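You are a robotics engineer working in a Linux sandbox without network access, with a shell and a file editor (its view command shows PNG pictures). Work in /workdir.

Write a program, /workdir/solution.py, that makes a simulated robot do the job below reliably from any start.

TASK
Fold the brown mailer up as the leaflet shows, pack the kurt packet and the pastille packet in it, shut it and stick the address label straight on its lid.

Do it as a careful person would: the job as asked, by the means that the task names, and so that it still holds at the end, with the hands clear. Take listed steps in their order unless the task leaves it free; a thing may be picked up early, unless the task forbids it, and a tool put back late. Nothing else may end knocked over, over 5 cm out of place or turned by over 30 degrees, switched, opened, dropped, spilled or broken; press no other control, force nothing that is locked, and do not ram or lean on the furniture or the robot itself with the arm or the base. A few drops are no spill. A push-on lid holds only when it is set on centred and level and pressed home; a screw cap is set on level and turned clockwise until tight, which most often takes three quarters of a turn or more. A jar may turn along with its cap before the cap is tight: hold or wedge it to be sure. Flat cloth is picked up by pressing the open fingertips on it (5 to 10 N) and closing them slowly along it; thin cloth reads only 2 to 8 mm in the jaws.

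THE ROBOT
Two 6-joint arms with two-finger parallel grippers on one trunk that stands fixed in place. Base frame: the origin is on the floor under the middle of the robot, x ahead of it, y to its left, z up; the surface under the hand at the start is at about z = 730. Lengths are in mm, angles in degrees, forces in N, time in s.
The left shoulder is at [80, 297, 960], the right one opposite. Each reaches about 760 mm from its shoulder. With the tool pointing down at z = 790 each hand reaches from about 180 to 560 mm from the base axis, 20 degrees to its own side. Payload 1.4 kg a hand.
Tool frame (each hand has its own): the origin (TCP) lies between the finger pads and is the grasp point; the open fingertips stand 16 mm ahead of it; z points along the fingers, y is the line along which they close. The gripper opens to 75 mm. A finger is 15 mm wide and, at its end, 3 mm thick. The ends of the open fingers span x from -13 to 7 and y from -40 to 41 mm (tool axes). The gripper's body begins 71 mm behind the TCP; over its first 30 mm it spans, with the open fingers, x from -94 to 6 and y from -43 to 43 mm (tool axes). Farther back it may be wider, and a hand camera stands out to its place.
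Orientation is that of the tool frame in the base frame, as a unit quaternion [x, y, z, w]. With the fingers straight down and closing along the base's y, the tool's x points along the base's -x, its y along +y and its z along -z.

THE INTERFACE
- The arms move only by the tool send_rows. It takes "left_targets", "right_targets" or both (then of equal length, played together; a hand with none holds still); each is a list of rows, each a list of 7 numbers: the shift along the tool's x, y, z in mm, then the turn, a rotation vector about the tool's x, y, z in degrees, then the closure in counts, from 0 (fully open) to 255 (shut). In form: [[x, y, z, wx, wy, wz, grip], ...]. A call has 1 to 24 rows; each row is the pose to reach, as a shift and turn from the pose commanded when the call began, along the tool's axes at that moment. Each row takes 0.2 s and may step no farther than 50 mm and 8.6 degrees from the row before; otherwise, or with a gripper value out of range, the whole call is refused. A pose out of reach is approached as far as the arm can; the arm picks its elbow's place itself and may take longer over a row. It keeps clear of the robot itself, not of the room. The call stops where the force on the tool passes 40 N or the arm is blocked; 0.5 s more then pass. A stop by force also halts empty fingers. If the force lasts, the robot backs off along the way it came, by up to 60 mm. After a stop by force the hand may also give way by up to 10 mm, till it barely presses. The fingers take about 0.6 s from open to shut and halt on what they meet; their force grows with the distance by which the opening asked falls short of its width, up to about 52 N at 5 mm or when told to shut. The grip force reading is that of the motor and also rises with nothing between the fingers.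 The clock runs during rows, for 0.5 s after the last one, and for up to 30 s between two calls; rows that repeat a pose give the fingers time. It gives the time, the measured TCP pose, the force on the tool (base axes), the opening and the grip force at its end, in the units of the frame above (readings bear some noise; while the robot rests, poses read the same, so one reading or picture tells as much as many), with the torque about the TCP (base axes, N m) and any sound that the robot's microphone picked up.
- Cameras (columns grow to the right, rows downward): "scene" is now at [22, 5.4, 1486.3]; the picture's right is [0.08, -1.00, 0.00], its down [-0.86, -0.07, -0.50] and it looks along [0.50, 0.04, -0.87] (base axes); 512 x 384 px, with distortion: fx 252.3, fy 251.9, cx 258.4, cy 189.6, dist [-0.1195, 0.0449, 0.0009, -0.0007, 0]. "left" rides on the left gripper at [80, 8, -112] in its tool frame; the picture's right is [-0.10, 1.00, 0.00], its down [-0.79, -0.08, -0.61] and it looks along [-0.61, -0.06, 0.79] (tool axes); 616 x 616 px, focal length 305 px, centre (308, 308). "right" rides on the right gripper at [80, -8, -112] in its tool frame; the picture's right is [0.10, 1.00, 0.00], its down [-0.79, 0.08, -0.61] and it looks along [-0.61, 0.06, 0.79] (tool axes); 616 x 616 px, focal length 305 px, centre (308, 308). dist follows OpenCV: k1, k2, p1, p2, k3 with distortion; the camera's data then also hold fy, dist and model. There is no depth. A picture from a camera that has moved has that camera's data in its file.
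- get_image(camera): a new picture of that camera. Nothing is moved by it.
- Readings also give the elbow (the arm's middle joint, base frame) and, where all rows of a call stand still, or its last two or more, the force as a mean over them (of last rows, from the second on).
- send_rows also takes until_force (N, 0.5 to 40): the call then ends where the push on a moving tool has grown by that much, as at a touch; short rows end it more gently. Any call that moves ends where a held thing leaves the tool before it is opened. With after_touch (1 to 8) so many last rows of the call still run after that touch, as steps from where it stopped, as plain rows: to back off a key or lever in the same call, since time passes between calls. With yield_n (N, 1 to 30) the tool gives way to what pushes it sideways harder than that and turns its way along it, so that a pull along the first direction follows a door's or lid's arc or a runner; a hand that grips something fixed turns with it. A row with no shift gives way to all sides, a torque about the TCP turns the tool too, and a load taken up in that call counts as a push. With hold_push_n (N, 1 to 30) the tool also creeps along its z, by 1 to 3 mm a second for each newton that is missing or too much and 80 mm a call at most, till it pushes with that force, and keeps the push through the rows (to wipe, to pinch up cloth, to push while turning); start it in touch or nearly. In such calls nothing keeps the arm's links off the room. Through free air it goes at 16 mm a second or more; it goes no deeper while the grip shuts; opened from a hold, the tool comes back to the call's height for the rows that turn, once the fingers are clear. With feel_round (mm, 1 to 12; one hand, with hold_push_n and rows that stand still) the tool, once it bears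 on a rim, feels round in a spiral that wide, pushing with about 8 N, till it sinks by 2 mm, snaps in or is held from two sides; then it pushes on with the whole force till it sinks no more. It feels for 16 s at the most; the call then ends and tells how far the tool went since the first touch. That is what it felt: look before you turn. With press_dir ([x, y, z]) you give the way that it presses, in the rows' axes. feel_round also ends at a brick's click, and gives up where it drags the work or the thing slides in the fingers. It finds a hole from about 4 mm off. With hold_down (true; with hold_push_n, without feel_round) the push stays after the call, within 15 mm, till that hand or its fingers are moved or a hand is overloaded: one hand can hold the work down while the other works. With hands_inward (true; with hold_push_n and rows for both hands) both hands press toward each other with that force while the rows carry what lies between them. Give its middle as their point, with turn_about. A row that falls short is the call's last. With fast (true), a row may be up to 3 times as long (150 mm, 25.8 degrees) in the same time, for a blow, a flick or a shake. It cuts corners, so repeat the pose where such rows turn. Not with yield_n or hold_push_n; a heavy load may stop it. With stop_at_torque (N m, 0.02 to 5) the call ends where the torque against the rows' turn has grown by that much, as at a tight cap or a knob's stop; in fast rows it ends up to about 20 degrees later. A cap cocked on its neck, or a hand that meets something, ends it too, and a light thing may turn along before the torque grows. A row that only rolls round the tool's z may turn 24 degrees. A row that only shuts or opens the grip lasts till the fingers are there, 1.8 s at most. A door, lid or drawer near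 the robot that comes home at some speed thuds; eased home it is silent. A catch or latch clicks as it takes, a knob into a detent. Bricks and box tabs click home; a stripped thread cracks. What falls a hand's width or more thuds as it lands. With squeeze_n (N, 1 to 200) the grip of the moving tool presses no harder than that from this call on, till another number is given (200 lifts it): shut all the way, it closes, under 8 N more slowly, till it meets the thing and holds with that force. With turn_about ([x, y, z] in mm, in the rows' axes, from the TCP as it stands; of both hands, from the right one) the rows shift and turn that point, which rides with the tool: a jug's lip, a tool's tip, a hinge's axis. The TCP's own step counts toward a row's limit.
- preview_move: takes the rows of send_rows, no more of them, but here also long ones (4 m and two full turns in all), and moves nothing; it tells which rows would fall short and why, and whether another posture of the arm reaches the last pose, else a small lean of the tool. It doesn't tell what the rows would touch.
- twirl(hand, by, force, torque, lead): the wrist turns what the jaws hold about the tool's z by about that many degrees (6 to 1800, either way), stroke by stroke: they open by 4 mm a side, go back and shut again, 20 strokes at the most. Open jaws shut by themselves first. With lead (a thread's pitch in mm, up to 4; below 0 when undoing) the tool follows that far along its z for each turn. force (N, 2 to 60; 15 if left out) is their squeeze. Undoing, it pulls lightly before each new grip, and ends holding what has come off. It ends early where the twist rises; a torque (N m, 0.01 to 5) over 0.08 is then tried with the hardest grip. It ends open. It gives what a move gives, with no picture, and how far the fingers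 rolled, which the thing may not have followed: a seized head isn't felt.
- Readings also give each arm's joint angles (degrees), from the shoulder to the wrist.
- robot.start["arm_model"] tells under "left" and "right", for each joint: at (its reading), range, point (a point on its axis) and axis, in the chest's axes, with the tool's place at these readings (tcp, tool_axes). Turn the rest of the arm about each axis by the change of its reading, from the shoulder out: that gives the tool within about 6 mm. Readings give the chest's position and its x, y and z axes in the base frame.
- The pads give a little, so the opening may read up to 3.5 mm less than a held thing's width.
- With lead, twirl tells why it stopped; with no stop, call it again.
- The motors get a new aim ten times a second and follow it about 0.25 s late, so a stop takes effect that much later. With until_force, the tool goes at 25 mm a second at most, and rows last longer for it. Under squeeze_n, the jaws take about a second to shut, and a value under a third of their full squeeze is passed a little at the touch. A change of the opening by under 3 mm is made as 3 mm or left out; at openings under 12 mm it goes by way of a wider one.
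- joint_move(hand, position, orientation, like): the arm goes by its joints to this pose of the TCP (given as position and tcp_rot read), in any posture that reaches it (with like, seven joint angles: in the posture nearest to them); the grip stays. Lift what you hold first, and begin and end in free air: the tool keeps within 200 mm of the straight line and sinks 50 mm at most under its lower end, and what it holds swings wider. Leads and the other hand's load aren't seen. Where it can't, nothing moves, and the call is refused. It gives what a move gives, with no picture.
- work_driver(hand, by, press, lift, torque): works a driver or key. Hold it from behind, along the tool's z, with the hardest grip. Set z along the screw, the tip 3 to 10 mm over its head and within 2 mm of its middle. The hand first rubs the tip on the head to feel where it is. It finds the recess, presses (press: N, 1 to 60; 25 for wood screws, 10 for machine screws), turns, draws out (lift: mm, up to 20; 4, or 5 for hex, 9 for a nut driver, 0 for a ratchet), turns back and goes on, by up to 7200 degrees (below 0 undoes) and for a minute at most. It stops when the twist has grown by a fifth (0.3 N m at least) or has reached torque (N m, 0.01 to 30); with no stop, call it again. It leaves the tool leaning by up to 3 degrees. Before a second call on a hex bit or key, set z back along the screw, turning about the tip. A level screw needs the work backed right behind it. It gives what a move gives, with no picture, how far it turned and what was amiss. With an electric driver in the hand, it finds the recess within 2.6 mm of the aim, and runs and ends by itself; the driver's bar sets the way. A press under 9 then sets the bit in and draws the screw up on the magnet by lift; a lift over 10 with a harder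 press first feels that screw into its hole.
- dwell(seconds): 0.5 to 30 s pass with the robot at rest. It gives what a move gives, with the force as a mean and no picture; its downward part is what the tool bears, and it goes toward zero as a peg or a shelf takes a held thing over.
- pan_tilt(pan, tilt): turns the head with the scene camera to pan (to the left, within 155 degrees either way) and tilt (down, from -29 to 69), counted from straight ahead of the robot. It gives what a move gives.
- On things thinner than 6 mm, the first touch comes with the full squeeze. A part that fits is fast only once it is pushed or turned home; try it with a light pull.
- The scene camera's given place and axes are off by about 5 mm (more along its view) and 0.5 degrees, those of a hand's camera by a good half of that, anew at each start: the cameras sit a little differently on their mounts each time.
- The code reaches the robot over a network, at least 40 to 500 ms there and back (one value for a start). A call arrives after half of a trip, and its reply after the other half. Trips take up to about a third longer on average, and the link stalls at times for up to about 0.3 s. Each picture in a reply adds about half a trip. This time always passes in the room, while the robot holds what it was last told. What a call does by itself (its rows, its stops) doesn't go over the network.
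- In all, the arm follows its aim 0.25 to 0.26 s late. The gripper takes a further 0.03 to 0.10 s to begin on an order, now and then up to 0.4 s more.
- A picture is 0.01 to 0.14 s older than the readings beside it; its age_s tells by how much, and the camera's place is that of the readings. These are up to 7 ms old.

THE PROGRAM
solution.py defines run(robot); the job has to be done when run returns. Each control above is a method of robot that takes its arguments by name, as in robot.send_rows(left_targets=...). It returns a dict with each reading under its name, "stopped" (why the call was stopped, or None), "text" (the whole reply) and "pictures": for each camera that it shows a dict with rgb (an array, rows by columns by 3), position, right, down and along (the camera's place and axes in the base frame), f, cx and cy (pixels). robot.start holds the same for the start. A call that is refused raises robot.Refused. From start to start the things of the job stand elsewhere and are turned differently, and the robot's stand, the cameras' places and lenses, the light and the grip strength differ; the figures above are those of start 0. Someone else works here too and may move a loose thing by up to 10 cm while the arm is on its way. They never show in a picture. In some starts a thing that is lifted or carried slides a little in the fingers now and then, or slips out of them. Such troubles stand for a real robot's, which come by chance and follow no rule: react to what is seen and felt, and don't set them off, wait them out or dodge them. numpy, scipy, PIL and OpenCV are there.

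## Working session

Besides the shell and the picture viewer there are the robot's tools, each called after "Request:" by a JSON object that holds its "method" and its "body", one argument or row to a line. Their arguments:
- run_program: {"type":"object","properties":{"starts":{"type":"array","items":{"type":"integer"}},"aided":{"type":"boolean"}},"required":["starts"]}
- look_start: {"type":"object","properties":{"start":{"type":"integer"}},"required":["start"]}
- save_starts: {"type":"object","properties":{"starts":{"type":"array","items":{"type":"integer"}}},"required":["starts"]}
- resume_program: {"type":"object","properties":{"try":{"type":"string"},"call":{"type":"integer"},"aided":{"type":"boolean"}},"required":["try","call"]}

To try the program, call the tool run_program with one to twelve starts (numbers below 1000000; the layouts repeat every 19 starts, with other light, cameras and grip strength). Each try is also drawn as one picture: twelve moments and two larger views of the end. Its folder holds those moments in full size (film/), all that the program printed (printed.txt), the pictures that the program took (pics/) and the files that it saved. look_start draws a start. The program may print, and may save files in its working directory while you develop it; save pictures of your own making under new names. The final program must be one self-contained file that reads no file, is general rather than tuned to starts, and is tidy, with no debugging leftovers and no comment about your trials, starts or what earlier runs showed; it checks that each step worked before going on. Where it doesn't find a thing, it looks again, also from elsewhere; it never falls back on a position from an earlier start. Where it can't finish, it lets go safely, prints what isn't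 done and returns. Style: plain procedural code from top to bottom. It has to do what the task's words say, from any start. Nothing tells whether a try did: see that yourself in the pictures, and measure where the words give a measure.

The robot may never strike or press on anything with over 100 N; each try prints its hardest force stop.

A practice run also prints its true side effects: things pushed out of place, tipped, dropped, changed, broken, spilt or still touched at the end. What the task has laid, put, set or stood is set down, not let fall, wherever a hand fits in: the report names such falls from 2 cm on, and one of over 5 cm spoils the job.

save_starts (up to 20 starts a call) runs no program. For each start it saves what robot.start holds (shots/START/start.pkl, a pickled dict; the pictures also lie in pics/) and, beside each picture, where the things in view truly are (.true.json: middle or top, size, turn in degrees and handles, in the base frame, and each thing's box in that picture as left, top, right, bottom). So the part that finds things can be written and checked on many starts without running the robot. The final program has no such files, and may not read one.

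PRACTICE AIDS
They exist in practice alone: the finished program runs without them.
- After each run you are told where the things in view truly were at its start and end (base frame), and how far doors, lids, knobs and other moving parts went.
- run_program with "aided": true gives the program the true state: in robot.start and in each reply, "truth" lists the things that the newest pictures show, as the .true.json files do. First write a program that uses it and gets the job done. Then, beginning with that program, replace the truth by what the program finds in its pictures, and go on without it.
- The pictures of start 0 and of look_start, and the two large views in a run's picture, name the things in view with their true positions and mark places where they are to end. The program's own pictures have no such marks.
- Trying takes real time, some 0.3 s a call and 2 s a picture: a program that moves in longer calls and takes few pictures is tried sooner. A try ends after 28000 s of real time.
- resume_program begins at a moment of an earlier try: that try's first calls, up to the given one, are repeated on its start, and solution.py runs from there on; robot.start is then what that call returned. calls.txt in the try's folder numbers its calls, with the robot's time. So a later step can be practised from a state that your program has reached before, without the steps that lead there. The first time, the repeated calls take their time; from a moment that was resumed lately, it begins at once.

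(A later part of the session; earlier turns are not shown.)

```bash
cd /workdir; cat src/g_fold.py
```

```text
# ---------------------------------------------------------------- creasing

def pin(p, R, load=10):
    """Holds the mailer down with shut fingertips."""
    p = touching(p, R)
    return [way(p + z * UP, R) for z in (10, 4, 0)] + [way(p, R, -press * UP) for press in (2, (2 * load + 6) / 5, (4 * load + 2) / 5, load, load)]


def unpin(h, rise=15):
    at_rest = stay(h, force=(0, 0, 0))
    return [stay(h, force=S.arm[h].force / 2), at_rest, way(at_rest.p + 12 * UP, at_rest.R), way(at_rest.p + rise * UP, at_rest.R, step=45)]


def outward(name):
    return along(*PANELS[name].out)


def finger(R, out, opening):
    """The inner corner of the end of the finger on that side."""
    return vec(4.5, np.sign(R[:, 1] @ out) * opening / 2, 16)


def swung(name, edge, angle, reach=1.0, under=0.0):
    """A point of a panel, a share of the way from its crease to the given edge, with the panel at this angle."""
    panel, edge = PANELS[name], vec(*edge, CARD / 2)
    p = edge - panel.out * ((edge - panel.crease) @ panel.out) * (1 - reach) - under * UP
    return on_panel(name, p, **{name: angle})


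def pry_tuck(x, press):
    """Raises the tuck's edge by friction, far enough for it to stay off the table; False if the finger lost the edge."""
    out, held, holding = outward('tuck'), at(0, 20, CARD), slanted(outward('front'), 35, 12)
    R, start = slanted(out, 12), at(x, 308, 0.5)
    fly({'left': route('left', start + 7 * out + 22 * UP, R, opening=45, point=finger(R, out, 45), over=TABLE + 100),
         'right': route('right', held + 24 * UP, holding, opening=0, over=TABLE + 100)})
    against = pin(held, holding, 12)
    move({'left': [way(start + 7 * out + z * UP, R) for z in (10, 4, 0)] + [way(start + 7 * out, R, -3 * UP, hold=2)], 'right': against})
    floor = np.clip(where('left')[2] - start[2], -5, 5) * UP
    acting = [way(start + floor + gap * out, R, -press * UP - push * out)
              for gap, push in ((4, 2), (2, 3.5), (0, 4.5), (0, 5.5), (0, 6.3), (0, 7), (0, 7.5), (0, 8), (0, 8), (0, 8))]

    def edge(lid):
        return on_panel('tuck', (x, 308, 1), back=min(lid, 9), lid=lid, tuck=min(lid / 4, 4)) + floor

    for a in (0, 0, 0.15, 0.3, 0.6, 1, 1.4, 2, 2.7, 3.5, 4.5, 5.5, 6.5, 7.7, 9, 11, 13, 15, 17, 19, 21, 23, 24, 24):
        radial = unit(edge(a) - on_panel('lid', (x, 127, 1), back=min(a, 9)))
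        acting.append(way(edge(a), R, -8 * radial + min(1.3, a / 6) * np.cross(along(1, 0, 0), radial)))
    move({'left': acting, 'right': [way(against[-1].p, holding, -12 * UP + max(0, -w.force @ out - 2.5) * out) for w in acting]})
    overrun = (edge(24) - where('left')) @ radial;say('  overrun',overrun.round())
    move({'left': [way(edge(18), R, -4 * radial), way(edge(12), R, -1 * radial), way(edge(7) + 8 * out, R), way(edge(6) + 30 * out, R)],
          'right': [way(against[-1].p, holding, -12 * UP + push * out) for push in (1, 0)]})
    return overrun < 20


def break_back():
    """Gets a finger under the raised tuck and lifts it till the back wall's crease gives."""
    out = outward('tuck')
    R = slanted(out, 45, 10)
    edge = on_panel('tuck', (0, 308, 0), back=1, lid=6, tuck=1) if S.box['lid'] < 3 else on_panel('tuck', (0, 308, 0))
    below = edge - min(20, 0.5 * (edge[2] - TABLE)) * UP
    ways = [way(below + 27 * out + 28 * UP, R, opening=75, point=finger(R, out, 75), swing=8), way(below + 17 * out + 7 * UP, R),
            way(below + 10 * out, R, hold=1), way(below - 5 * out, R, step=8), way(below - 25 * out + 8 * UP, R, 0.5 * UP, step=10)]
    for a in (9, 14, 20, 27, 34, 41, 48, 48, 48, 36, 24, 14):
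        ways.append(way(on_panel('tuck', (0, 280, 0), back=max(a, S.box['back']), lid=8, tuck=0), R, 1.2 * UP))
    move({'left': ways + [way(ways[-1].p + 50 * out, R), way(ways[-1].p + 50 * out + 30 * UP, R, opening=0, point=TIP)]})


def tuck_height():
    return on_panel('tuck', (0, 308, 0))[2] - TABLE


def lift_lid_end(least):
    """Creases the blank's back so far that the tuck stands this high off the table."""
    out = outward('tuck')
    for x, press in ((0, 1.8), (-25, 2.6), (25, 1.3), (0, 2.2), (-25, 3.2), (25, 1.8), (0, 2.6), (0, 1.5)):
        try:
            if tuck_height() > 13:
                R, held, holding = slanted(out, 45, 10), at(0, 20, CARD), slanted(-out, 35, 12)
                fly({'left': route('left', at(0, 365, 90), R, opening=75, over=TABLE + 130),
                     'right': route('right', held + 24 * UP, holding, opening=0, over=TABLE + 100)})
                move({'right': pin(held, holding, 12)})
                break_back()
            elif pry_tuck(x, press):
                break_back()
            move({'right': unpin('right', 60)})
        except Stopped:
            recover()
        look({'back': 12, 'lid': 6}, {'back': 1, 'lid': 3}, x=10, y=10)
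        if tuck_height() > least:
            return
        if not is_at(S.first_place, 2) and tuck_height() < 35:
            drag_blank(S.first_place)
    raise GiveUp('the lid could not be lifted off the table')


def beside(h, name, edge, backward):
    """The route that lays an open finger next to a flat panel's edge."""
    out = outward(name)
    R, p = slanted(out, 45, backward), swung(name, edge, 0) + 14 * out + (5.5 + backward / 6) * UP
    return route(h, p + 20 * UP, R, opening=75, point=finger(R, out, 75), over=TABLE + 100) + [way(p + 6 * UP, R), way(p, R)]


def slip_under(h, name, far=34):
    now, out = stay(h), outward(name)
    move({h: [way(now.p - 18 * out + UP, now.R, step=9), way(now.p - far * out + 5 * UP, now.R, step=9, hold=1)]})


def felt_angle(h, name):
    """The angle round a panel's crease at which the fingertip stands."""
    panel = PANELS[name]
    p = apply(inverse(frames(S.box)[panel.parent]), where(h)) - panel.crease
    return np.degrees(np.arctan2(p[2], p @ panel.out))


def raise_front():
    """Tips the blank by pressing its lid down, gets a finger under the front wall and bends it over."""
    out, edge, holding = outward('front'), (30, -126.3), slanted(outward('back'), 35, 12)
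    fly({'left': route('left', on_panel('lid', (0, 215, 30)), holding, opening=0, over=TABLE + 130), 'right': beside('right', 'front', edge, 10)})
    move({'left': [way(at(0, 215, 25), holding, step=15)] + pin(at(0, 215, CARD), holding, 4)})
    slip_under('right', 'front')
    move({'left': unpin('left', 25) + [way(at(0, 205, 90), holding, step=20), way(at(30, 8, 60), holding, step=45), way(at(30, 8, 25), holding)]
          + pin(at(30, 8, CARD), holding, 14)})
    R = stay('right').R

    def at_angle(a, push):
        return way(swung('front', edge, a, 0.82, 1.5), R, frames({**S.box, 'front': a})['front'][:3, 2] * push)

    ways = [way(stay('right').p, R, 1.75 * (UP - out), opening=w, point=finger(R, out, w)) for w in (59, 42, 26)]
    ways += [at_angle(a, push) for a, push in ((22, 4.2), (30, 5.6), (40, 7), (50, 7))]
    for push in (7, 9, 11):
        move({'right': ways + [at_angle(55, push)] * 2})
        ways = [];say('  felt',felt_angle('right', 'front').round())
        if felt_angle('right', 'front') > 58:
            break
    ways = [at_angle(a, np.interp(a, (90, 135), (4.5, 7))) for a in (70, 81, 92, 103, 114, 125, 136, 136, 136)]
    ways += [at_angle(a, push) for a, push in ((120, 2.8), (104, 0.7), (88, 0), (72, 0), (58, 0))]
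    move({'right': ways + [way(ways[-1].p + 30 * (out + UP), R), way(ways[-1].p + 30 * out + 70 * UP, R)]})
    move({'left': unpin('left', 90)})


def stand_lid_up():
    """Pinches the tuck and swings lid and back wall up together, keeping them taut."""
    out, start = outward('back'), dict(S.box)
    held, holding = at(0, 10, CARD), slanted(-out, 22, 12)

    def on_tuck(back, y=274.0, push=0.0, pull=0.0, **more):
        left = np.interp(back, (start['back'], 60), (1, 0))
        bends = {'back': back, 'lid': start['lid'] * left - 4 * (1 - left), 'tuck': start['tuck'] * left}
        T = frames({**S.box, **bends})['tuck']
        R = slanted(out, min(66, 90 - sum(bends.values())), np.interp(S.box['y'], (-10, 90), (20, 42)))
        return way(apply(T, (-5, y, CARD / 2)), R, push * T[:3, 2] + pull * T[:3, 1], swing=8.3, step=45, **more)

    first = on_tuck(start['back'], 335)
    fly({'left': route('left', first.p, first.R, opening=60, over=TABLE + 150),
         'right': route('right', held + 24 * UP, holding, opening=0, over=TABLE + 100)})
    ways = [on_tuck(start['back'], 305), on_tuck(start['back'], hold=1), on_tuck(start['back'], opening=0, hold=3)]
    move({'left': ways, 'right': pin(held, holding, 14)})
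    check_grip('left', CARD)
    ways = [on_tuck(a, push=1.8, pull=np.interp(a, (45, 70), (3.5, 0))) for a in np.r_[start['back'] + 2, np.arange(start['back'] + 6, 98, 7), 98]]
    ways += [on_tuck(a) for a in (90, 78, 66, 56)]
    move({'left': ways + [on_tuck(52, opening=60, hold=2), on_tuck(52, 310), on_tuck(52, 345)]})
    move({'right': unpin('right', 60)})


def raise_back():
    """Bends the back wall far over with shut fingertips, so that it stays well up."""
    out, start = outward('back'), S.box['back']
    backward = np.interp(S.box['y'], (-10, 90), (20, 36))
    R, held, holding = slanted(out, 63, backward), at(0, -18, CARD), slanted(-out, 18, 12)

    def behind(back, push=0.0):
        T = frames({**S.box, 'back': back})['back']
        return way(apply(T, (0, 114, -4)), slanted(out, np.interp(back, (55, 90), (63, 52)), backward), push * T[:3, 2], step=45)

    fly({'left': [way(at(0, 320, 170), stay('left').R, opening=0, step=45), way(at(0, 300, 70), R, step=45, swing=14), way(at(0, 220, 30), R, step=45)],
         'right': route('right', held + 24 * UP, holding, opening=0)})
    ways = [way(at(0, y, z), R) for y, z in ((200, 24), (180, 20), (165, 18), (150, 16), (140, 16), (130, 16), (121, 17), (113, 18))]
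    ways += [behind(a, np.interp(a, (start, 110, 126), (1, 4.2, 7.5))) for a in np.r_[np.linspace(start + 4, 126, 9), 126, 126]]
    ways += [behind(a, push) for a, push in ((112, 3), (95, 1), (75, 0), (55, 0))]
    against = pin(held, holding, 14)
    against += [way(against[-1].p, holding, against[-1].force + max(0, -w.force @ out - 3) * out) for w in ways[8:]]
    move({'left': ways + [way(at(0, 170, 60), R), way(at(0, 290, 150), R, step=45)], 'right': against})
    move({'right': unpin('right', 90)})


def ready(h):
    """The route to a place beside the mailer from which the hand's camera sees it."""
    return route(h, at(200 * ACROSS[h], -30, 150), slanted(outward(h + ' outer'), 20, 5), over=TABLE + 130)


def front_grip(h, place=None, angle=85, x=35):
    """Where a hand pinches the upright front wall with the mailer at this place."""
    box = {**S.box, **dict(zip(PLACE, place_of(S.box) if place is None else place)), 'front': angle}
    return apply(frames(box)['front'], (x * ACROSS[h], -104, CARD / 2)), rz(box['yaw']) @ rx(85 - angle) @ rz(90 - 90 * SIDE[h]) @ ry(-23) @ DOWN


def take_front(h, others, **grip):
    """Pinches the front wall and draws it upright; a second try reaches for a wall that leans farther out."""
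    p, R = front_grip(h, **grip)
    for out, dip in ((12, 2), (22, 15)):
        start = p + out * outward('front') - dip * UP
        fly({h: route(h, start + (45 + dip) * UP, R, opening=70, over=TABLE + 135), **others})
        move({h: [way(start + 15 * UP, R), way(start, R, hold=1), way(p, R, opening=0, hold=3)]})
        if holds(h, CARD):
            return
        move({h: [way(p, R, opening=30, hold=1), way(p + 50 * UP, R)]})
        others = {}
    raise Stopped('the front wall was missed')


def leave_front(h, p, spring=6):
    R, aside = stay(h).R, p + spring * outward('front')
    return [way(p, R), way(aside, R, opening=50, hold=2), way(aside - 60 * R[:, 2], R)]


def slide_to(h, goal):
    """Takes the mailer by its front wall and slides it to another place."""
    take_front(h, {OTHER[h]: ready(OTHER[h])} if abs(wrap(goal[2] - S.box['yaw'])) < 30 else {}, angle=90, x=55)
    path = best_path(outline(S.box), place_of(S.box), goal, held=True)
    length = max(abs(path[-1, 2] - path[0, 2]) / 6, np.linalg.norm(path[-1, :2] - path[0, :2]) / 20)
    places = [[np.interp(t, np.linspace(0, 1, len(path)), c) for c in path.T] for t in eased(length, 1)]
    move({h: [way(*front_grip(h, place, 90, 55), step=45, swing=8.3) for place in places + places[-1:]]})
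    S.box.update(zip(PLACE, goal))
    move({h: leave_front(h, stay(h).p, 9)})
    fly({h: ready(h) for h in SIDE})


def bring_to(h, goal):
    """Slides the mailer to this place till a look shows it there."""
    for _ in range(4):
        before = dict(zip(PLACE, place_of(S.box)))
        try:
            slide_to(h, goal)
        except Stopped:
            recover()
        look({**dict(zip(PLACE, goal)), 'front': 69}, before, x=12, y=12, yaw=6)
        if is_at(goal, 1.3):
            return
    raise GiveUp('the mailer would not slide into place')


def carry_round():
    """Turns the mailer so that its sides point to the two arms."""
    R = front_grip('left')[1]
    fly({'right': rest('right'), 'left': [way(at(0, 290, 150), stay('left').R), way(at(-20, 280, 255), R, step=45, swing=14),
                                          way(at(-35, 170, 255), R, step=60), way(at(-35, -40, 130), R, step=70)]})
    bring_to('left', S.place_for['right'])


def pushing(p, R, way_on):
    """Where the shut fingertips are when their end touches p on its way in this direction."""
    return p + 5.5 * R[:, 0] - way_on * (abs(way_on @ R) @ (8, 3, 0))


def ear_ways(h, wall):
    """Ways for shut fingertips that get behind an ear and bend it far in; its wall gives as it is pushed."""
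    name, out, back = '%s %s ear' % (h, wall), outward(h + ' outer'), wall == 'back'
    ways = []
    for a, push in ((-40, 0), (-24, 0), (-8, 0.3), (8, 1.2), *((a, 2.1) for a in range(22, 62, 13)), *((a, 1.7) for a in range(75, 168, 14)),
                    (168, 2.5), (168, 2.5), (146, 0.5), (121, 0), (96, 0), (71, 0)):
        R = slanted(out, np.interp(a, (20, 90), (45, 30)), np.interp(a, (20, 110), (5, 15) if back else (14, 8)))
        T = frames({**S.box, name: a, wall: S.box[wall] + 8 * push * cos(a)})[name]
        p = apply(T, (ACROSS[h] * np.interp(a, (40, 100), (133, 140)), 93 if back else -93, 0))
        ways.append(way(np.maximum(pushing(p, R, T[:3, 2]), touching(vec(p[0], p[1], TABLE + 7), R) * UP - (999, 999, 0)), R, push * T[:3, 2]))
    return ways


def across(h, x, z, y=-10):
    """A point so far out toward this hand's side, and so high."""
    return at(ACROSS[h] * x, y, z)


def fold_ears(h):
    """Bends in those ears of a side that still stand out while the other hand holds the base down."""
    other, out = OTHER[h], outward(h + ' outer')
    held, holding = across(h, 15, CARD), slanted(-out, 25, 12)
    for k, wall in enumerate(wall for wall in ('front', 'back') if S.box['%s %s ear' % (h, wall)] < 60):
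        ways = ear_ways(h, wall)
        routes = {h: route(h, ways[0].p + 45 * out + 25 * UP, ways[0].R, opening=0, over=TABLE + 120)}
        fly(routes if k else {**routes, other: route(other, held + 24 * UP, holding, opening=0, over=TABLE + 120)})
        ways = ([way(ways[0].p + 45 * out + 4 * UP, ways[0].R, hold=1), way(ways[0].p + 20 * out + 2 * UP, ways[0].R)] + ways
                + [way(ways[-1].p + 60 * UP + 15 * out, ways[-1].R)])
        move({h: ways} if k else {h: ways, other: pin(held, holding, 14)})
    move({other: unpin(other, 100)})
    fly({side: ready(side) for side in SIDE})


def raise_side(h):
    """Lifts the mailer by its front wall to get a finger under a side flap, sets it down and bends the flap upright."""
    other, outer, edge, out = OTHER[h], h + ' outer', (ACROSS[h] * 229.3, -10), outward(h + ' outer')
    take_front(other, {h: beside(h, outer, edge, 28)})
    p, R = front_grip(other)
    move({other: way(p + 42 * UP + 8 * outward('back'), R, step=15)})
    slip_under(h, outer, 28)
    under = stay(h)
    ways = [way(under.p, under.R, opening=w, point=finger(under.R, out, w)) for w in (68, 61, 54, 47, 40, 40, 40, 40)]
    for a, push in ((14, 1), (22, 1.7), *((a, 2) for a in range(32, 93, 10)), (98, 2), (98, 2), (85, 1), (70, 0.3), (55, 0), (40, 0), (28, 0)):
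        ways.append(way(swung(outer, edge, a, 0.83, 1.5), under.R, push * (cos(a) * UP - sin(a) * out)))
    move({h: ways + [way(ways[-1].p + 50 * out + 15 * UP, under.R), way(ways[-1].p + 60 * out + 80 * UP, under.R)],
          other: [way(p + z * UP, R) for z in (24, 12, 6, 3, 0)] + [way(p, R, -press * UP) for press in (2, 5, 8)]})
    move({other: [way(p, R, -3 * UP)] + leave_front(other, p)})


def hold_ends(h):
    """Pinches a back ear and bears down on it till the back wall is upright; the fingers then lie on the front ear and keep that wall up too."""
    other, name, start, out = OTHER[h], h + ' back ear', S.box['back'], outward(h + ' outer')
    backward = np.interp(reach_to(h, across(h, 95, 0, 60)), (455, 505), (6, 22))

    def on_ear(back, press=0.0, above=0.0, **more):
        share = np.interp(back, (start, 90), (0, 1))
        p = on_panel(name, (ACROSS[h] * 146, 97, CARD / 2), **{'back': back, name: 88})
        to_crease = unit(np.cross(out, np.cross(at(0, 64, 0) - p, out)))
        return way(p + above * UP, slanted(out, -2, backward + (58 - backward) * share), press * (0.8 * (1 - share) * (to_crease + UP) - UP), **more)

    first = on_ear(start, above=50)
    take_front(other, {h: route(h, first.p, first.R, opening=36, over=TABLE + 120)}, angle=90, x=50)
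    move({h: [on_ear(start, above=15), on_ear(start, hold=1), on_ear(start, opening=0, hold=4)], other: stay(other, force=-3 * UP)}, squeeze_n=10)
    check_grip(h, CARD)
    move({h: [on_ear(start, 4)] + [on_ear(a, 8) for a in np.linspace(start, 92, 8)] + [on_ear(92, 10, hold=2)]})
    move({h: stay(h, hold=1), other: stay(other)}, squeeze_n=200)
    move({other: leave_front(other, stay(other).p, 0)})
    S.box.update({'front': 88, 'back': 88, name: 90})


def roll_over(h, ease):
    """Pushes a side flap upright and over the ears with one finger, backs its wall with the other and pinches it shut."""
    other, outer, top, inner, out = OTHER[h], h + ' outer', h + ' top', h + ' inner', outward(h + ' outer')

    def straddle(wall, bend, inward, down, clear=0.0):
        first = min(0.75 * bend, 90)
        T = frames({**S.box, outer: wall, top: first, inner: bend - first})
        outside = apply(T[outer], (ACROSS[h] * 147, 28, -np.interp(bend, (60, 100), (9, 0))))
        inside = apply(T[inner], (ACROSS[h] * np.interp(bend, (50, 110), (197, 210)), 28, -clear))
        span = inside - outside
        outward_lean = np.clip(np.degrees(np.arctan2(span[2], -span @ out)), 0, np.interp(wall, (30, 58), (40, 56)))
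        R = slanted(out, outward_lean, np.interp(bend, (100, 160), (30, 48)))
        closing = R[:, 1] * np.sign(-R[:, 1] @ out)
        opening = span @ closing if bend > 40 else np.interp(wall, (50, 88), (30, 56))
        return way(inside - closing * opening / 2, R, -inward * out - down * UP, opening=min(75, opening), point=TIP, swing=8.3)

    bent = S.box[top] + S.box[inner]
    if bent < 60:
        steps = [(30, 0, 0, 0, 8), (44, 0, 0.1, -0.1), (58, 0, 0.6, -0.4), (72, 2, 1.2, -0.4), (84, 4, 1.8, -0.2), (91, 8, 3, 0.3),
                 (92, 20, 4.4, 1.6), (92, 32, 5, 3), (92, 44, 4.6, 4.1), (92, 56, 3.7, 4.6), (92, 68, 2.8, 4.4), *[(91, 80, 2, 4.2)] * 4, (91, 92, 1.7, 4)]
    else:
        steps = [(wall, min(bent, 104), push, 0, 14) for wall, push in ((35, 0), (50, 0.5), (62, 1.5), (74, 2.3), (84, 2.8), (91, 3), (91, 3))]
    steps += [(90, 104, 1.4, 4.5), (90, 116, 1.2, 5.8), (90, 126, 1, 7), (90, 134, 1, 7.5), (90, 142, 1, 7.5), (90, 150, 1, 7), (90, 162, 1.2, 5), (90, 174, 1.5, 3)]
    ways = [straddle(*step) for step in steps]
    fly({h: route(h, ways[0].p + 45 * out + 25 * UP, ways[0].R, opening=ways[0].opening, over=TABLE + 150)})
    ways += [way(ways[-1].p, ways[-1].R, -3 * UP, opening=0, hold=2)]
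    held = stay(other)
    easing = np.interp(np.arange(-len(ways), 0), (-15, -12), (0, 1)) * ease
    others = [way(held.p + 6 * e * UP, held.R, held.force * (1 - e) - 0.8 * (w.force @ out) * out) for e, w in zip(easing, ways)]
    for a, b in zip(SPLIT, SPLIT[1:]):
        move({h: ways[a:b], other: others[a:b]});fine(h,'roll')
    check_grip(h, 9)
    S.box.update({outer: 90, top: 85, inner: 93})


def drop_tabs(h):
    """Keeps a light pinch on the rolled wall and presses on its ridge with the palm till the tabs click."""
    def pressing(press, backward=51, **more):
        return way(across(h, 95, 67, -35), slanted(outward(h + ' outer'), -1, backward), -press * UP, point=PALM, **more)

    hardest = 20
    for squeeze in (4, 7, 3, 5):
        move({h: stay(h, hold=1)}, squeeze_n=squeeze);fine(h,'eased')
        move({h: [pressing(press) for press in (4, 9, 13, 17, hardest)] + [pressing(hardest, backward) for backward in (53, 55, 55)]});fine(h,'pressed%d'%hardest);say(S.clicks,S.last[h+'_ft_force'])
        if S.clicks >= 2:
            S.locked.add(h)
            break
        hardest += np.clip(33 - np.linalg.norm(S.last[h + '_ft_force']), 0, 4)
        move({h: [pressing(10, 55), pressing(3, 53), pressing(3, hold=1)]}, squeeze_n=200);fine(h,'again')
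    last = stay(h)
    move({h: [way(last.p, last.R, -10 * UP), way(last.p, last.R, -3 * UP, opening=24, hold=1)] + [way(last.p + z * UP, last.R) for z in (10, 75)]}, squeeze_n=200);fine(h,'let go')


def take_side(h):
    """Pinches a rolled side wall."""
    R, p = slanted(outward(h + ' outer'), 0, 22), across(h, 95, 40)
    fly({h: route(h, p - 65 * R[:, 2], R, opening=40)})
    move({h: [way(p, R, step=20, hold=1), way(p, R, opening=0, hold=3)]})
    check_grip(h, 9)


def slide_by_side(goal, press):
    """Slides the mailer, pinched by its left wall, to this place and bears down on it there."""
    start, R, ways = place_of(S.box), stay('left').R, []
    for t in eased(max(np.linalg.norm((goal - start)[:2]) / 20, abs(goal[2] - start[2]) / 5), 1):
        S.box.update(zip(PLACE, start + t * (goal - start)))
        ways.append(way(across('left', 95, 40), rz(t * (goal[2] - start[2])) @ R))
    move({'left': ways + [way(ways[-1].p, ways[-1].R, -share * press * UP) for share in (0, 0.4, 1)]})


def lock_side(h):
    S.clicks = 0
    roll_over(h, h == 'left')
    drop_tabs(h)


def lock_left_side():
    hold_ends('right');S.only='^[FB]|^[oit]L';brief('held')
    lock_side('left')
    held = stay('right')
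    move({'right': [way(held.p, held.R, opening=30, hold=2)] + [way(held.p - 50 * held.R[:, 2] + z * UP, held.R) for z in (25, 90)]})
    fly({h: ready(h) for h in SIDE})
    S.box.update(front=87, back=89)


def lock_right_side():
    """Takes the mailer by its rolled side to where the other side has room, and from there to its place for packing."""
    take_side('left')
    slide_by_side(S.place_for['right'], 10)
    look(x=8, y=8, yaw=4, holding=True)
    lock_side('right')
    fly({'right': route('right', vec(410, -170, TABLE + 160), slanted(own_side('right'), 20, 5), over=TABLE + 130)})
    slide_by_side(vec(463, 40, -90), 0)
    held = stay('left')
    move({'left': [way(held.p, held.R, opening=36, hold=2), way(held.p - 75 * held.R[:, 2], held.R)]})
    fly({h: ready(h) for h in SIDE})
```

```bash
cd /workdir; cat src/a_arm.py src/j_run.py
```

```text
"""Folds the brown mailer, packs the two packets, shuts it and sticks the label on its lid."""
from types import SimpleNamespace

import cv2
import numpy as np
from scipy.ndimage import map_coordinates
from scipy.optimize import least_squares
from scipy.spatial import cKDTree
from scipy.spatial.transform import Rotation as Rot

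S = SimpleNamespace()  # what the program knows of the robot and the room
TABLE = 730.0
UP = np.array([0.0, 0.0, 1.0])


class GiveUp(Exception):
    """A step could not be done."""


class Stopped(GiveUp):
    """The robot ended a move by itself."""


# ---------------------------------------------------------------- geometry

def vec(*v):
    return np.array(v, float)


def unit(v):
    return np.asarray(v, float) / np.linalg.norm(v)


def sin(a):
    return np.sin(np.radians(a))


def cos(a):
    return np.cos(np.radians(a))


def wrap(a, period=360.0):
    return (a + period / 2) % period - period / 2


def rx(a):
    c, s = cos(a), sin(a)
    return np.array([[1, 0, 0], [0, c, -s], [0, s, c]])


def ry(a):
    c, s = cos(a), sin(a)
    return np.array([[c, 0, s], [0, 1, 0], [-s, 0, c]])


def rz(a):
    c, s = cos(a), sin(a)
    return np.array([[c, -s, 0], [s, c, 0], [0, 0, 1]])


def turn(rotvec):
    return Rot.from_rotvec(np.array(rotvec, float), degrees=True).as_matrix()


def turn_of(R):
    return Rot.from_matrix(R).as_rotvec(degrees=True)


def pose(p, R):
    T = np.eye(4)
    T[:3, :3], T[:3, 3] = R, p
    return T


def inverse(T):
    return pose(-T[:3, :3].T @ T[:3, 3], T[:3, :3].T)


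def apply(T, P):
    return np.asarray(P, float) @ T[:3, :3].T + T[:3, 3]


def nudge(x, pivot=(0, 0, 0)):
    """A small turn x[:3] about the pivot, then a shift x[3:]."""
    R = turn(x[:3])
    return pose(pivot - R @ pivot + x[3:6], R)


def tool(z, y):
    """The tool's axes with the fingers along z, closing as nearly along y as can be."""
    z = unit(z)
    y = unit(y - z * (z @ y))
    return np.column_stack([np.cross(y, z), y, z])


def robust_fit(residuals, x, scales, plain):
    """Gauss-Newton steps that discount misses beyond each scale in turn, but for the last few, plain, ones."""
    for scale in scales:
        r = residuals(x)
        J = np.column_stack([(residuals(x + d) - r) / 0.01 for d in 0.01 * np.eye(len(x))])
        step = np.zeros(len(x))
        for _ in range(6):
            weight = 1 / (1 + ((r + J @ step) / scale) ** 2)
            weight[len(r) - plain:] = 1
            step = -np.linalg.solve((J.T * weight) @ J + 1e-9 * np.eye(len(x)), (J.T * weight) @ r)
        x = x + step
    return x


DOWN = tool([0, 0, -1], [0, 1, 0])


# ---------------------------------------------------------------- the arms

SIDE = {'left': 1.0, 'right': -1.0}
OTHER = {'left': 'right', 'right': 'left'}
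Q_LOW, Q_HIGH = vec(-148, -88, 22, -88, 2, -118), vec(173, 118, 175, 88, 178, 118)
UPPER_ARM, FOREARM, ELBOW_SET, WRIST = 264.0, 245.0, 60.0, 74.0
HAND, HAND_MASS = vec(44.2, 0, 166.4), vec(26, 0, 76)
PLAY = vec(0.35, 1.28, 1.02, 0.95, 0.95, 0.85)  # degrees by which friction holds a joint back
SAG = vec(0, 0.17, 0.22, 0, 0.15, 0)
STIFFNESS = vec(80, 80, 80, 10, 10, 10)  # N m per radian
FLEX = 0.08  # the gears give by this much more, unseen by the readings
DROOP = 0.00056  # degrees for each kg mm
TIP, PALM = vec(4.5, 0, 16), vec(5, 0, -71)


def shoulder(h):
    return vec(60, 300 * SIDE[h], 960)


def reach_to(h, p):
    return np.linalg.norm((p - shoulder(h))[:2])


def chain(h, q):
    """The tool's pose as the robot reckons it, and a point on and the direction of each axis."""
    s = SIDE[h]
    R1 = rz(-s * q[0])
    R2 = R1 @ ry(q[1])
    R3 = R2 @ ry(q[2])
    R4 = R3 @ ry(q[3])
    R5 = R4 @ rx(-s * (q[4] - 90))
    R6 = R5 @ rz(-s * q[5])
    P = np.cumsum([shoulder(h), R1[:, 0] * 20, R2[:, 2] * UPPER_ARM, R3 @ [-ELBOW_SET, 0, FOREARM],
                   R4[:, 2] * WRIST, np.zeros(3)], axis=0)
    axes = np.array([-s * UP, R1[:, 1], R1[:, 1], R1[:, 1], -s * R4[:, 0], -s * R5[:, 2]])
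    return pose(P[5] + R6 @ HAND, R6), P, axes


def plain_joints(h, T):
    """The joint angles that give this pose by the robot's own reckoning."""
    s, R = SIDE[h], T[:3, :3]
    w = T[:3, 3] - R @ HAND - shoulder(h)
    heading = np.degrees(np.arctan2(w[1], w[0]))
    M = rz(-heading) @ R
    side = -np.degrees(np.arcsin(np.clip(M[1, 2], -1, 1)))
    pitch = np.degrees(np.arctan2(M[0, 2], M[2, 2])) % 360
    N = (ry(pitch) @ rx(side)).T @ M
    roll = np.degrees(np.arctan2(N[1, 0], N[0, 0]))
    r, z = np.hypot(w[0], w[1]) - 20 - WRIST * sin(pitch), w[2] - WRIST * cos(pitch)
    fore = np.hypot(FOREARM, ELBOW_SET)
    bend = np.arccos(np.clip((r * r + z * z - UPPER_ARM ** 2 - fore ** 2) / (2 * UPPER_ARM * fore), -1, 1))
    q2 = np.degrees(np.arctan2(r, z) - np.arctan2(fore * np.sin(bend), UPPER_ARM + fore * np.cos(bend)))
    q3 = np.degrees(bend + np.arctan2(ELBOW_SET, FOREARM))
    return vec(-s * heading, q2, q3, pitch - q2 - q3, 90 - s * side, -s * roll)


def droop(q):
    """Degrees by which the arm's own weight bends its gears."""
    elbow = UPPER_ARM * sin(q[1])
    wrist = FOREARM * sin(q[1] + q[2]) - ELBOW_SET * cos(q[1] + q[2])
    beyond = 2.1 * wrist + 145 * sin(q[1] + q[2] + q[3])
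    pitch = q[1] + q[2] + q[3]
    hand = rx(90 - q[4]) @ rz(-q[5]) @ HAND_MASS
    levers = np.cross([(0, 1, 0), (-1, 0, 0), rx(90 - q[4]) @ -UP], [hand + WRIST * UP, hand, hand]) @ vec(sin(pitch), 0, -cos(pitch))
    return DROOP * np.r_[0, 3.3 * elbow + beyond, beyond, 10 * levers]


def tool_pose(h, q, err=None):
    """Where the tool truly is at these readings; err holds the joints' and the mount's errors."""
    err = S.err[h] if err is None else err
    return nudge(err[6:12], shoulder(h)) @ chain(h, q + droop(q) + err[:6])[0]


def joints_for(h, p, R, point=TIP):
    """The readings at which that point of the tool truly is at p, with the axes R."""
    err = S.err[h]
    q = plain_joints(h, inverse(nudge(err[6:12], shoulder(h))) @ pose(p - R @ point, R)) - err[:6]
    return q - droop(q - droop(q))


def joint_margin(q):
    return min((q - Q_LOW).min(), (Q_HIGH - q).min())


def margin_of(h, w):
    return joint_margin(joints_for(h, w.p, w.R, TIP if w.point is None else w.point))


def joints(h):
    return np.delete(np.array(S.last[h + '_joint angles'], float), 2)


def give(h, arm):
    """Degrees by which each motor has to lead so that the tool bears the wanted force."""
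    T, P, axes = chain(h, arm.aim + S.err[h][:6])
    return np.degrees(np.cross(axes, apply(T, arm.point) - P) @ arm.force / 1000 / STIFFNESS)


def true_joints(h):
    return joints(h) - FLEX * give(h, S.arm[h])


def where(h, point=None):
    return apply(tool_pose(h, true_joints(h)), S.arm[h].point if point is None else point)


def width(h):
    return S.last[h + '_gripper_width']


def counts(opening):
    return int(np.clip(round(255 * (1 - opening / 75)), 0, 255))


def balls(h, q, opening, err=None):
    """Balls (x, y, z, radius) that stand for the fingers (the first six), the hand and the forearm."""
    err = S.err[h] if err is None else err
    T, P, _ = chain(h, q + droop(q) + err[:6])
    y = opening / 2
    hand = [(x, s * (y + dy), z, r) for x, dy, z, r in ((4, 1, 13, 3), (-5, 3, -8, 11), (-16, 4, -35, 18)) for s in (1, -1)]
    hand += [(x, 25 * s, -82, 21) for x in (-15, -73) for s in (1, -1)]
    hand += [(-44, 0, -115, 35), (-44, 0, -165, 35), (20, 0, -118, 14), (50, 0, -118, 14), (80, 0, -116, 24)]
    hand = np.array(hand, float)
    arm = [P[4], P[3]] + [P[2] + (P[3] - P[2]) * t for t in (0, 0.25, 0.5, 0.75)]
    middles = apply(nudge(err[6:12], shoulder(h)), np.vstack([apply(T, hand[:, :3]), arm]))
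    return np.column_stack([middles, np.r_[hand[:, 3], [38] * len(arm)]])


def gap_to_block(B, low, high):
    return (np.linalg.norm(np.maximum(np.maximum(low - B[:, :3], B[:, :3] - high), 0), axis=1) - B[:, 3]).min()


def gap_to_stand(h, B):
    column = gap_to_block(B[:-5], shoulder(h) - (0, 0, 100), shoulder(h) + (0, 0, 40)) - 55
    return min(column, gap_to_block(B, vec(-300, -400, 805), vec(168, 400, 897)))


def gap_to_things(B):
    """From these balls to the feeder and to the foot of the leaflet."""
    return (np.hypot(on_map(S.clear, B), np.maximum(0, B[:, 2] - TABLE - 75)) - B[:, 3]).min()


def gap_between(A, B):
    return (np.linalg.norm(A[:, None, :3] - B[None, :, :3], axis=2) - A[:, None, 3] - B[None, :, 3]).min()


def room(h, p, R, opening=0.0, point=TIP, others=None):
    """Millimetres to spare in this pose: to the joints' ends, the robot's stand, the table, other balls."""
    q = joints_for(h, p, R, point)
    B = balls(h, q, opening)
    spare = [4 * (joint_margin(q) - 3), gap_to_stand(h, B) - 20, 2 * ((B[6:, 2] - B[6:, 3]).min() - TABLE - 8), gap_to_things(B) - 7]
    return min(spare if others is None else spare + [gap_between(B, others) - 15])


def lean(heading, angle, roll=0.0):
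    """A tool whose top leans by angle toward heading; at roll 0 the camera is on that side too."""
    return rz(heading + 180) @ ry(-angle) @ rz(roll) @ DOWN


def take_readings_as_aim(h):
    arm = S.arm[h]
    arm.aim, arm.lead, arm.trim, arm.force = joints(h), np.zeros(6), np.zeros(6), np.zeros(3)
    arm.sent = chain(h, arm.aim)[0]


def way(p, R, force=(0, 0, 0), opening=None, point=None, step=30.0, swing=6.0, hold=0):
    """A place for a point of the tool, the force to bear there, and mm and degrees a row."""
    return SimpleNamespace(p=np.array(p, float), R=R, force=np.array(force, float), opening=opening,
                           point=point, step=step, swing=swing, hold=hold)


def plan_rows(h, ways):
    """Aims that lead the soft joints by their friction and by the give under the force."""
    arm, rows = SimpleNamespace(**vars(S.arm[h])), []
    for w in ways:
        arm.point = arm.point if w.point is None else np.array(w.point, float)
        arm.opening = arm.opening if w.opening is None else w.opening
        T = tool_pose(h, arm.aim)
        p0, R0, force0 = apply(T, arm.point), T[:3, :3], arm.force
        swing = turn_of(R0.T @ w.R)
        n = max(1, int(np.ceil(max(np.linalg.norm(w.p - p0) / w.step, np.linalg.norm(swing) / w.swing) - 1e-3)))
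        for t in np.minimum(np.arange(1, n + w.hold + 1) / n, 1):
            q = joints_for(h, p0 + (w.p - p0) * t, R0 @ turn(swing * t), arm.point)
            if joint_margin(q) < 0:
                say('beyond reach', h, w.p, q)
            arm.lead = np.clip(arm.lead + 6 * (q - arm.aim), -PLAY, PLAY)
            arm.aim, arm.force = q, force0 + (w.force - force0) * t
            arm.sent = chain(h, np.clip(q + arm.lead + arm.trim - SAG + (1 + FLEX) * give(h, arm), Q_LOW, Q_HIGH))[0]
            rows.append(SimpleNamespace(**vars(arm)))
    return rows


def gap_on(ways):
    """The least gap between the arms from the first of these ways on, as they truly stand or as the robot reckons."""
    gaps = []
    for arms in zip(*(plan_rows(h, ways[h])[len(plan_rows(h, ways[h][:1])):] for h in SIDE)):
        sent = {h: plain_joints(h, arm.sent) for h, arm in zip(SIDE, arms)}
        gaps += [gap_between(*(balls(h, arm.aim, 0) for h, arm in zip(SIDE, arms))),
                 gap_between(*(balls(h, q - droop(q), 0, np.zeros(12)) for h, q in sent.items()))]
    return min(gaps)


def go(ways, **options):
    """Moves the hands named in ways together; False if the robot stopped on the way."""
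    plans = {h: plan_rows(h, w if isinstance(w, list) else [w]) for h, w in ways.items()}
    longest = 3 if options.get('fast') else 1
    rows = [{h: S.arm[h] for h in plans}]
    for i in range(max(map(len, plans.values()))):
        before, after = rows[-1], {h: plan[min(i, len(plan) - 1)] for h, plan in plans.items()}
        steps = {h: inverse(before[h].sent) @ after[h].sent for h in plans}
        parts = max(max(np.linalg.norm(D[:3, 3]) / 49, np.linalg.norm(turn_of(D[:3, :3])) / 8.4) for D in steps.values())
        parts = max(1, int(np.ceil(parts / longest)))
        for t in np.arange(1, parts + 1) / parts:
            rows.append({h: SimpleNamespace(**vars(after[h])) for h in plans})
            for h, D in steps.items():
                rows[-1][h].sent = before[h].sent @ pose(D[:3, 3] * t, turn(turn_of(D[:3, :3]) * t))
    for i in range(1, len(rows), 24):
        part, targets = rows[i:i + 24], {}
        for h in plans:
            steps = [inverse(S.arm[h].sent) @ row[h].sent for row in part]
            targets[h + '_targets'] = [D[:3, 3].tolist() + turn_of(D[:3, :3]).tolist() + [counts(row[h].opening)]
                                       for D, row in zip(steps, part)]
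        heard(S.robot.send_rows(**targets, **options))
        S.arm.update(part[-1])
        if S.last['stopped'] or 'out of reach' in S.last['text']:
            for h in SIDE:
                take_readings_as_aim(h)
                S.unsure.add(h)
            return False
    return True


def stay(h, **changes):
    """A way that keeps the hand's present aim."""
    arm = S.arm[h]
    T = tool_pose(h, arm.aim)
    return way(apply(T, arm.point), T[:3, :3], **{'force': arm.force, **changes})


def route(h, p, R, opening=None, point=TIP, over=0.0):
    """Long rows through free air: up to the height over, across with each joint turning the short way, down to p."""
    T = tool_pose(h, S.arm[h].aim)
    start, end = (np.r_[v[:2], max(v[2], over)] for v in (apply(T, point), np.array(p, float)))
    q0, q1 = joints_for(h, start, T[:3, :3], point), joints_for(h, end, R, point)
    swing = np.linalg.norm(turn_of(T[:3, :3].T @ R))
    n = 1 + int(np.ceil(max(np.linalg.norm(end - start) / 70, abs(q1 - q0).max() / 15, swing / 14)))
    ways = [way(start, T[:3, :3], point=point, step=45)] if over > apply(T, point)[2] + 1 else []
    for t in np.interp(np.arange(1, n + 1), [0, 1, n - 1, n], [0, 0.5, n - 1.5, n - 1]) / (n - 1) if n > 2 else (0.5, 1):
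        place, axes = start + (end - start) * t, tool_pose(h, q0 + (q1 - q0) * t)[:3, :3]
        place[0] += max(0, 25 - gap_to_stand(h, balls(h, joints_for(h, place, axes, point), 75))) * (t < 1)
        ways.append(way(place, axes, opening=opening, point=point, step=120, swing=22))
    return ways + [way(p, R, step=35)]


def fly(routes):
    """Takes hands along routes; one of two waits for the other where they would come too close."""
    if len(routes) == 2:
        bodies = {h: [balls(h, arm.aim, arm.opening) for arm in [S.arm[h]] + plan_rows(h, routes[h])] for h in SIDE}

        def gap(choice):
            late, wait = choice
            A, B = bodies[late][:1] * wait + bodies[late], bodies[OTHER[late]]
            return min(30, *(gap_between(A[min(i, len(A) - 1)], B[min(i, len(B) - 1)]) for i in range(1, max(len(A), len(B))))) - wait / 2

        late, wait = max(((h, wait) for wait in (0, 2, 4, 7, 11) for h in SIDE), key=gap)
        routes = {**routes, late: [stay(late)] * wait + routes[late]}
    if not go(routes, fast=True):
        raise Stopped('an arm met something on its way')


def settle(*hands, within=1.2):
    """Corrects each joint by its reading till hands that touch nothing are at their aims."""
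    for _ in range(3):
        off = [h for h in hands if np.linalg.norm(where(h) - stay(h).p) > within]
        for h in off:
            arm = S.arm[h]
            miss = arm.aim - joints(h)
            miss[abs(miss) < 0.14] = 0
            short = miss * arm.lead > 0.95 * abs(miss) * PLAY
            arm.trim = arm.trim + np.clip(miss, -1, 1) * short
            arm.lead = np.where(miss == 0, arm.lead, np.sign(miss) * PLAY)
        if off:
            go({h: stay(h, hold=1) for h in off})


def anchor(h):
    """After a stop, makes the robot's commanded pose known again; the hand must be in free air."""
    arm = S.arm[h]
    T = chain(h, arm.aim)[0]
    heard(S.robot.joint_move(hand=h, position=T[:3, 3].tolist(), orientation=Rot.from_matrix(T[:3, :3]).as_quat().tolist(),
                             like=np.insert(arm.aim, 2, 0).tolist()))
    arm.sent, arm.lead, arm.trim = T, np.zeros(6), np.zeros(6)
    S.unsure.discard(h)


def heard(reply):
    S.last = reply
    S.clicks += reply['text'].count('click')
    note(reply)


def begin(robot):
    S.robot, S.last, S.unsure, S.clicks, S.locked, S.rounds = robot, robot.start, set(), 0, set(), []
    S.err = {'left': np.zeros(18), 'right': np.zeros(18), 'scene': np.zeros(6)}
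    S.mount = {h: inverse(pose(S.last[h + '_position'], Rot.from_quat(S.last[h + '_tcp_rot']).as_matrix()))
               @ given_pose(S.last['pictures'][h]) for h in SIDE if 'pictures' in S.last and h in S.last['pictures']}
    S.arm = {h: SimpleNamespace(point=TIP, opening=75.0) for h in SIDE}
    for h in SIDE:
        take_readings_as_aim(h)



# ---------------------------------------------------------------- the job

def attempt(step, outcomes, least, tries=3, **spread):
    """Does a step till a look shows that no angle is less than its least; outcomes holds the angles that it may leave."""
    for _ in range(tries):
        before = {name: S.box[name] for name in outcomes[0]}
        try:
            step()
        except Stopped as e:
            recover();say('  FAILED',e)
        look(*outcomes, before, **spread)
        if all(S.box[name] >= angle for name, angle in least.items()):
            return True
        say('  FAILED', {name: round(S.box[name]) for name in least})
    return False


def insist(done, trouble):
    if not done:
        raise GiveUp(trouble)


def front_wall_up():
    for least in (52, 62, 68):
        lift_lid_end(least)
        if attempt(raise_front, [{'front': 68}], {'front': 55}, 1 + (least == 68), front=6, lid=3):
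            return
    raise GiveUp('the front wall stays down')


def back_wall_up():
    insist(attempt(stand_lid_up, [{'back': 38, 'lid': 5}], {'back': 26}, tuck=2), 'the lid stays down')
    insist(attempt(raise_back, [{'back': 47, 'lid': 2}], {'back': 39}, tuck=2) or S.box['back'] > 33, 'the back wall stays down')


def ears_and_side_up(h):
    ears, outer = [h + ' front ear', h + ' back ear'], h + ' outer'
    outcomes = [{**dict(zip(ears, angles)), 'front': 52, 'back': 34} for angles in ((87, 87), (87, 0), (0, 87))]
    insist(attempt(lambda: fold_ears(h), outcomes, dict.fromkeys(ears, 60)), 'an ear stays out')
    S.box.update(dict.fromkeys(ears, 87))
    insist(attempt(lambda: raise_side(h), [{outer: 39, 'front': 68, 'back': 39}], {outer: 24}, x=8, y=8), 'a side wall stays down')


def lock(h, step):
    names = [h + ' outer', h + ' top', h + ' inner', 'front', 'back']
    rolled, sprung = (90, 85, 93, 87, 89), (50, 33, 70, 68, 42) if h == 'left' else (50, 33, 70, 87, 89)
    for _ in range(4):
        before = [S.box[name] for name in names]
        try:
            step()
        except Stopped as e:
            recover();say('  FAILED',e)
        look(*(dict(zip(names, angles)) for angles in (rolled, sprung, before)), x=8, y=8, yaw=4)
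        if h in S.locked and S.box[h + ' outer'] > 80:
            S.box.update(zip(names, rolled))
            return
        S.locked.discard(h);say('  FAILED lock')
    raise GiveUp('a side wall would not lock')


def wings_and_tuck():
    names = ['left wing', 'right wing', 'lid', 'tuck']
    outcomes = [dict(zip(names, angles)) for angles in ((87, 87, 41, 20), (55, 55, 10, 0))]
    insist(attempt(lambda: (fold_wings(), bend_tuck()), outcomes, dict(zip(names, (70, 70, 28))), x=8, y=8, yaw=4), 'the wings are not between the walls')
    S.box.update(dict.fromkeys(names[:2], 87))


def lid_shut():
    outcomes = [{'lid': 90, 'tuck': 89}, {'lid': 63, 'tuck': 57}]
    for _ in range(4):
        if 50 < S.box['lid'] < 73:
            attempt(reopen, [{'lid': 40, 'tuck': 55}], {'lid': 0}, 1)
        if S.box['tuck'] < 45:
            insist(attempt(curl_tuck, [{'tuck': 61, 'lid': 37}], {'tuck': 45}), 'the tuck stays straight')
        if attempt(lambda: (S.box['lid'] > 73 or tuck_in(), press_home()), outcomes, {'lid': 84, 'tuck': 75}, 1, x=8, y=8, yaw=4):
            S.box.update(outcomes[0])
            return
    raise GiveUp('the lid would not shut')


def label_on():
    for _ in range(3):
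        grip = take_label()
        look(holding=True)
        lay_label(grip)
        fly({h: ready(h) for h in SIDE})
        look(x=8, y=8)
        if label_shows():
            press_label()
            return
    raise GiveUp('the label could not be taken')


def hands_clear():
    fly({h: rest(h) for h in SIDE});lab('end')
    insist(label_shows(), 'the label is not on the lid')


STAGES = (('laying the blank ready', get_ready),
          ('raising the front wall', front_wall_up),
          ('raising the back wall', back_wall_up),
          ('turning the mailer', carry_round),
          ('folding the right ears and side', lambda: ears_and_side_up('right')),
          ('sliding the mailer over', lambda: bring_to('right', S.place_for['left'])),
          ('folding the left ears and side', lambda: ears_and_side_up('left')),
          ('locking the left side', lambda: lock('left', lock_left_side)),
          ('locking the right side', lambda: lock('right', lock_right_side)),
          ('packing', pack_both),
          ('folding the wings and the tuck', wings_and_tuck),
          ('shutting the lid', lid_shut),
          ('sticking the label on', label_on),
          ('the last check', hands_clear))


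def do(stage):
    try:
        stage()
    except Stopped as e:
        recover();say('  FAILED stage',e)
        stage()


def run(robot):
    begin(robot)
    for k, (_, stage) in enumerate(STAGES):
        try:
            do(stage)
        except (GiveUp, robot.Refused) as trouble:
            recover()
            print('Gave up: %s. Not done: %s.' % (trouble, ', '.join(name for name, _ in STAGES[k:])))
            return
    print('The mailer is folded, packed, shut and labelled.')
```

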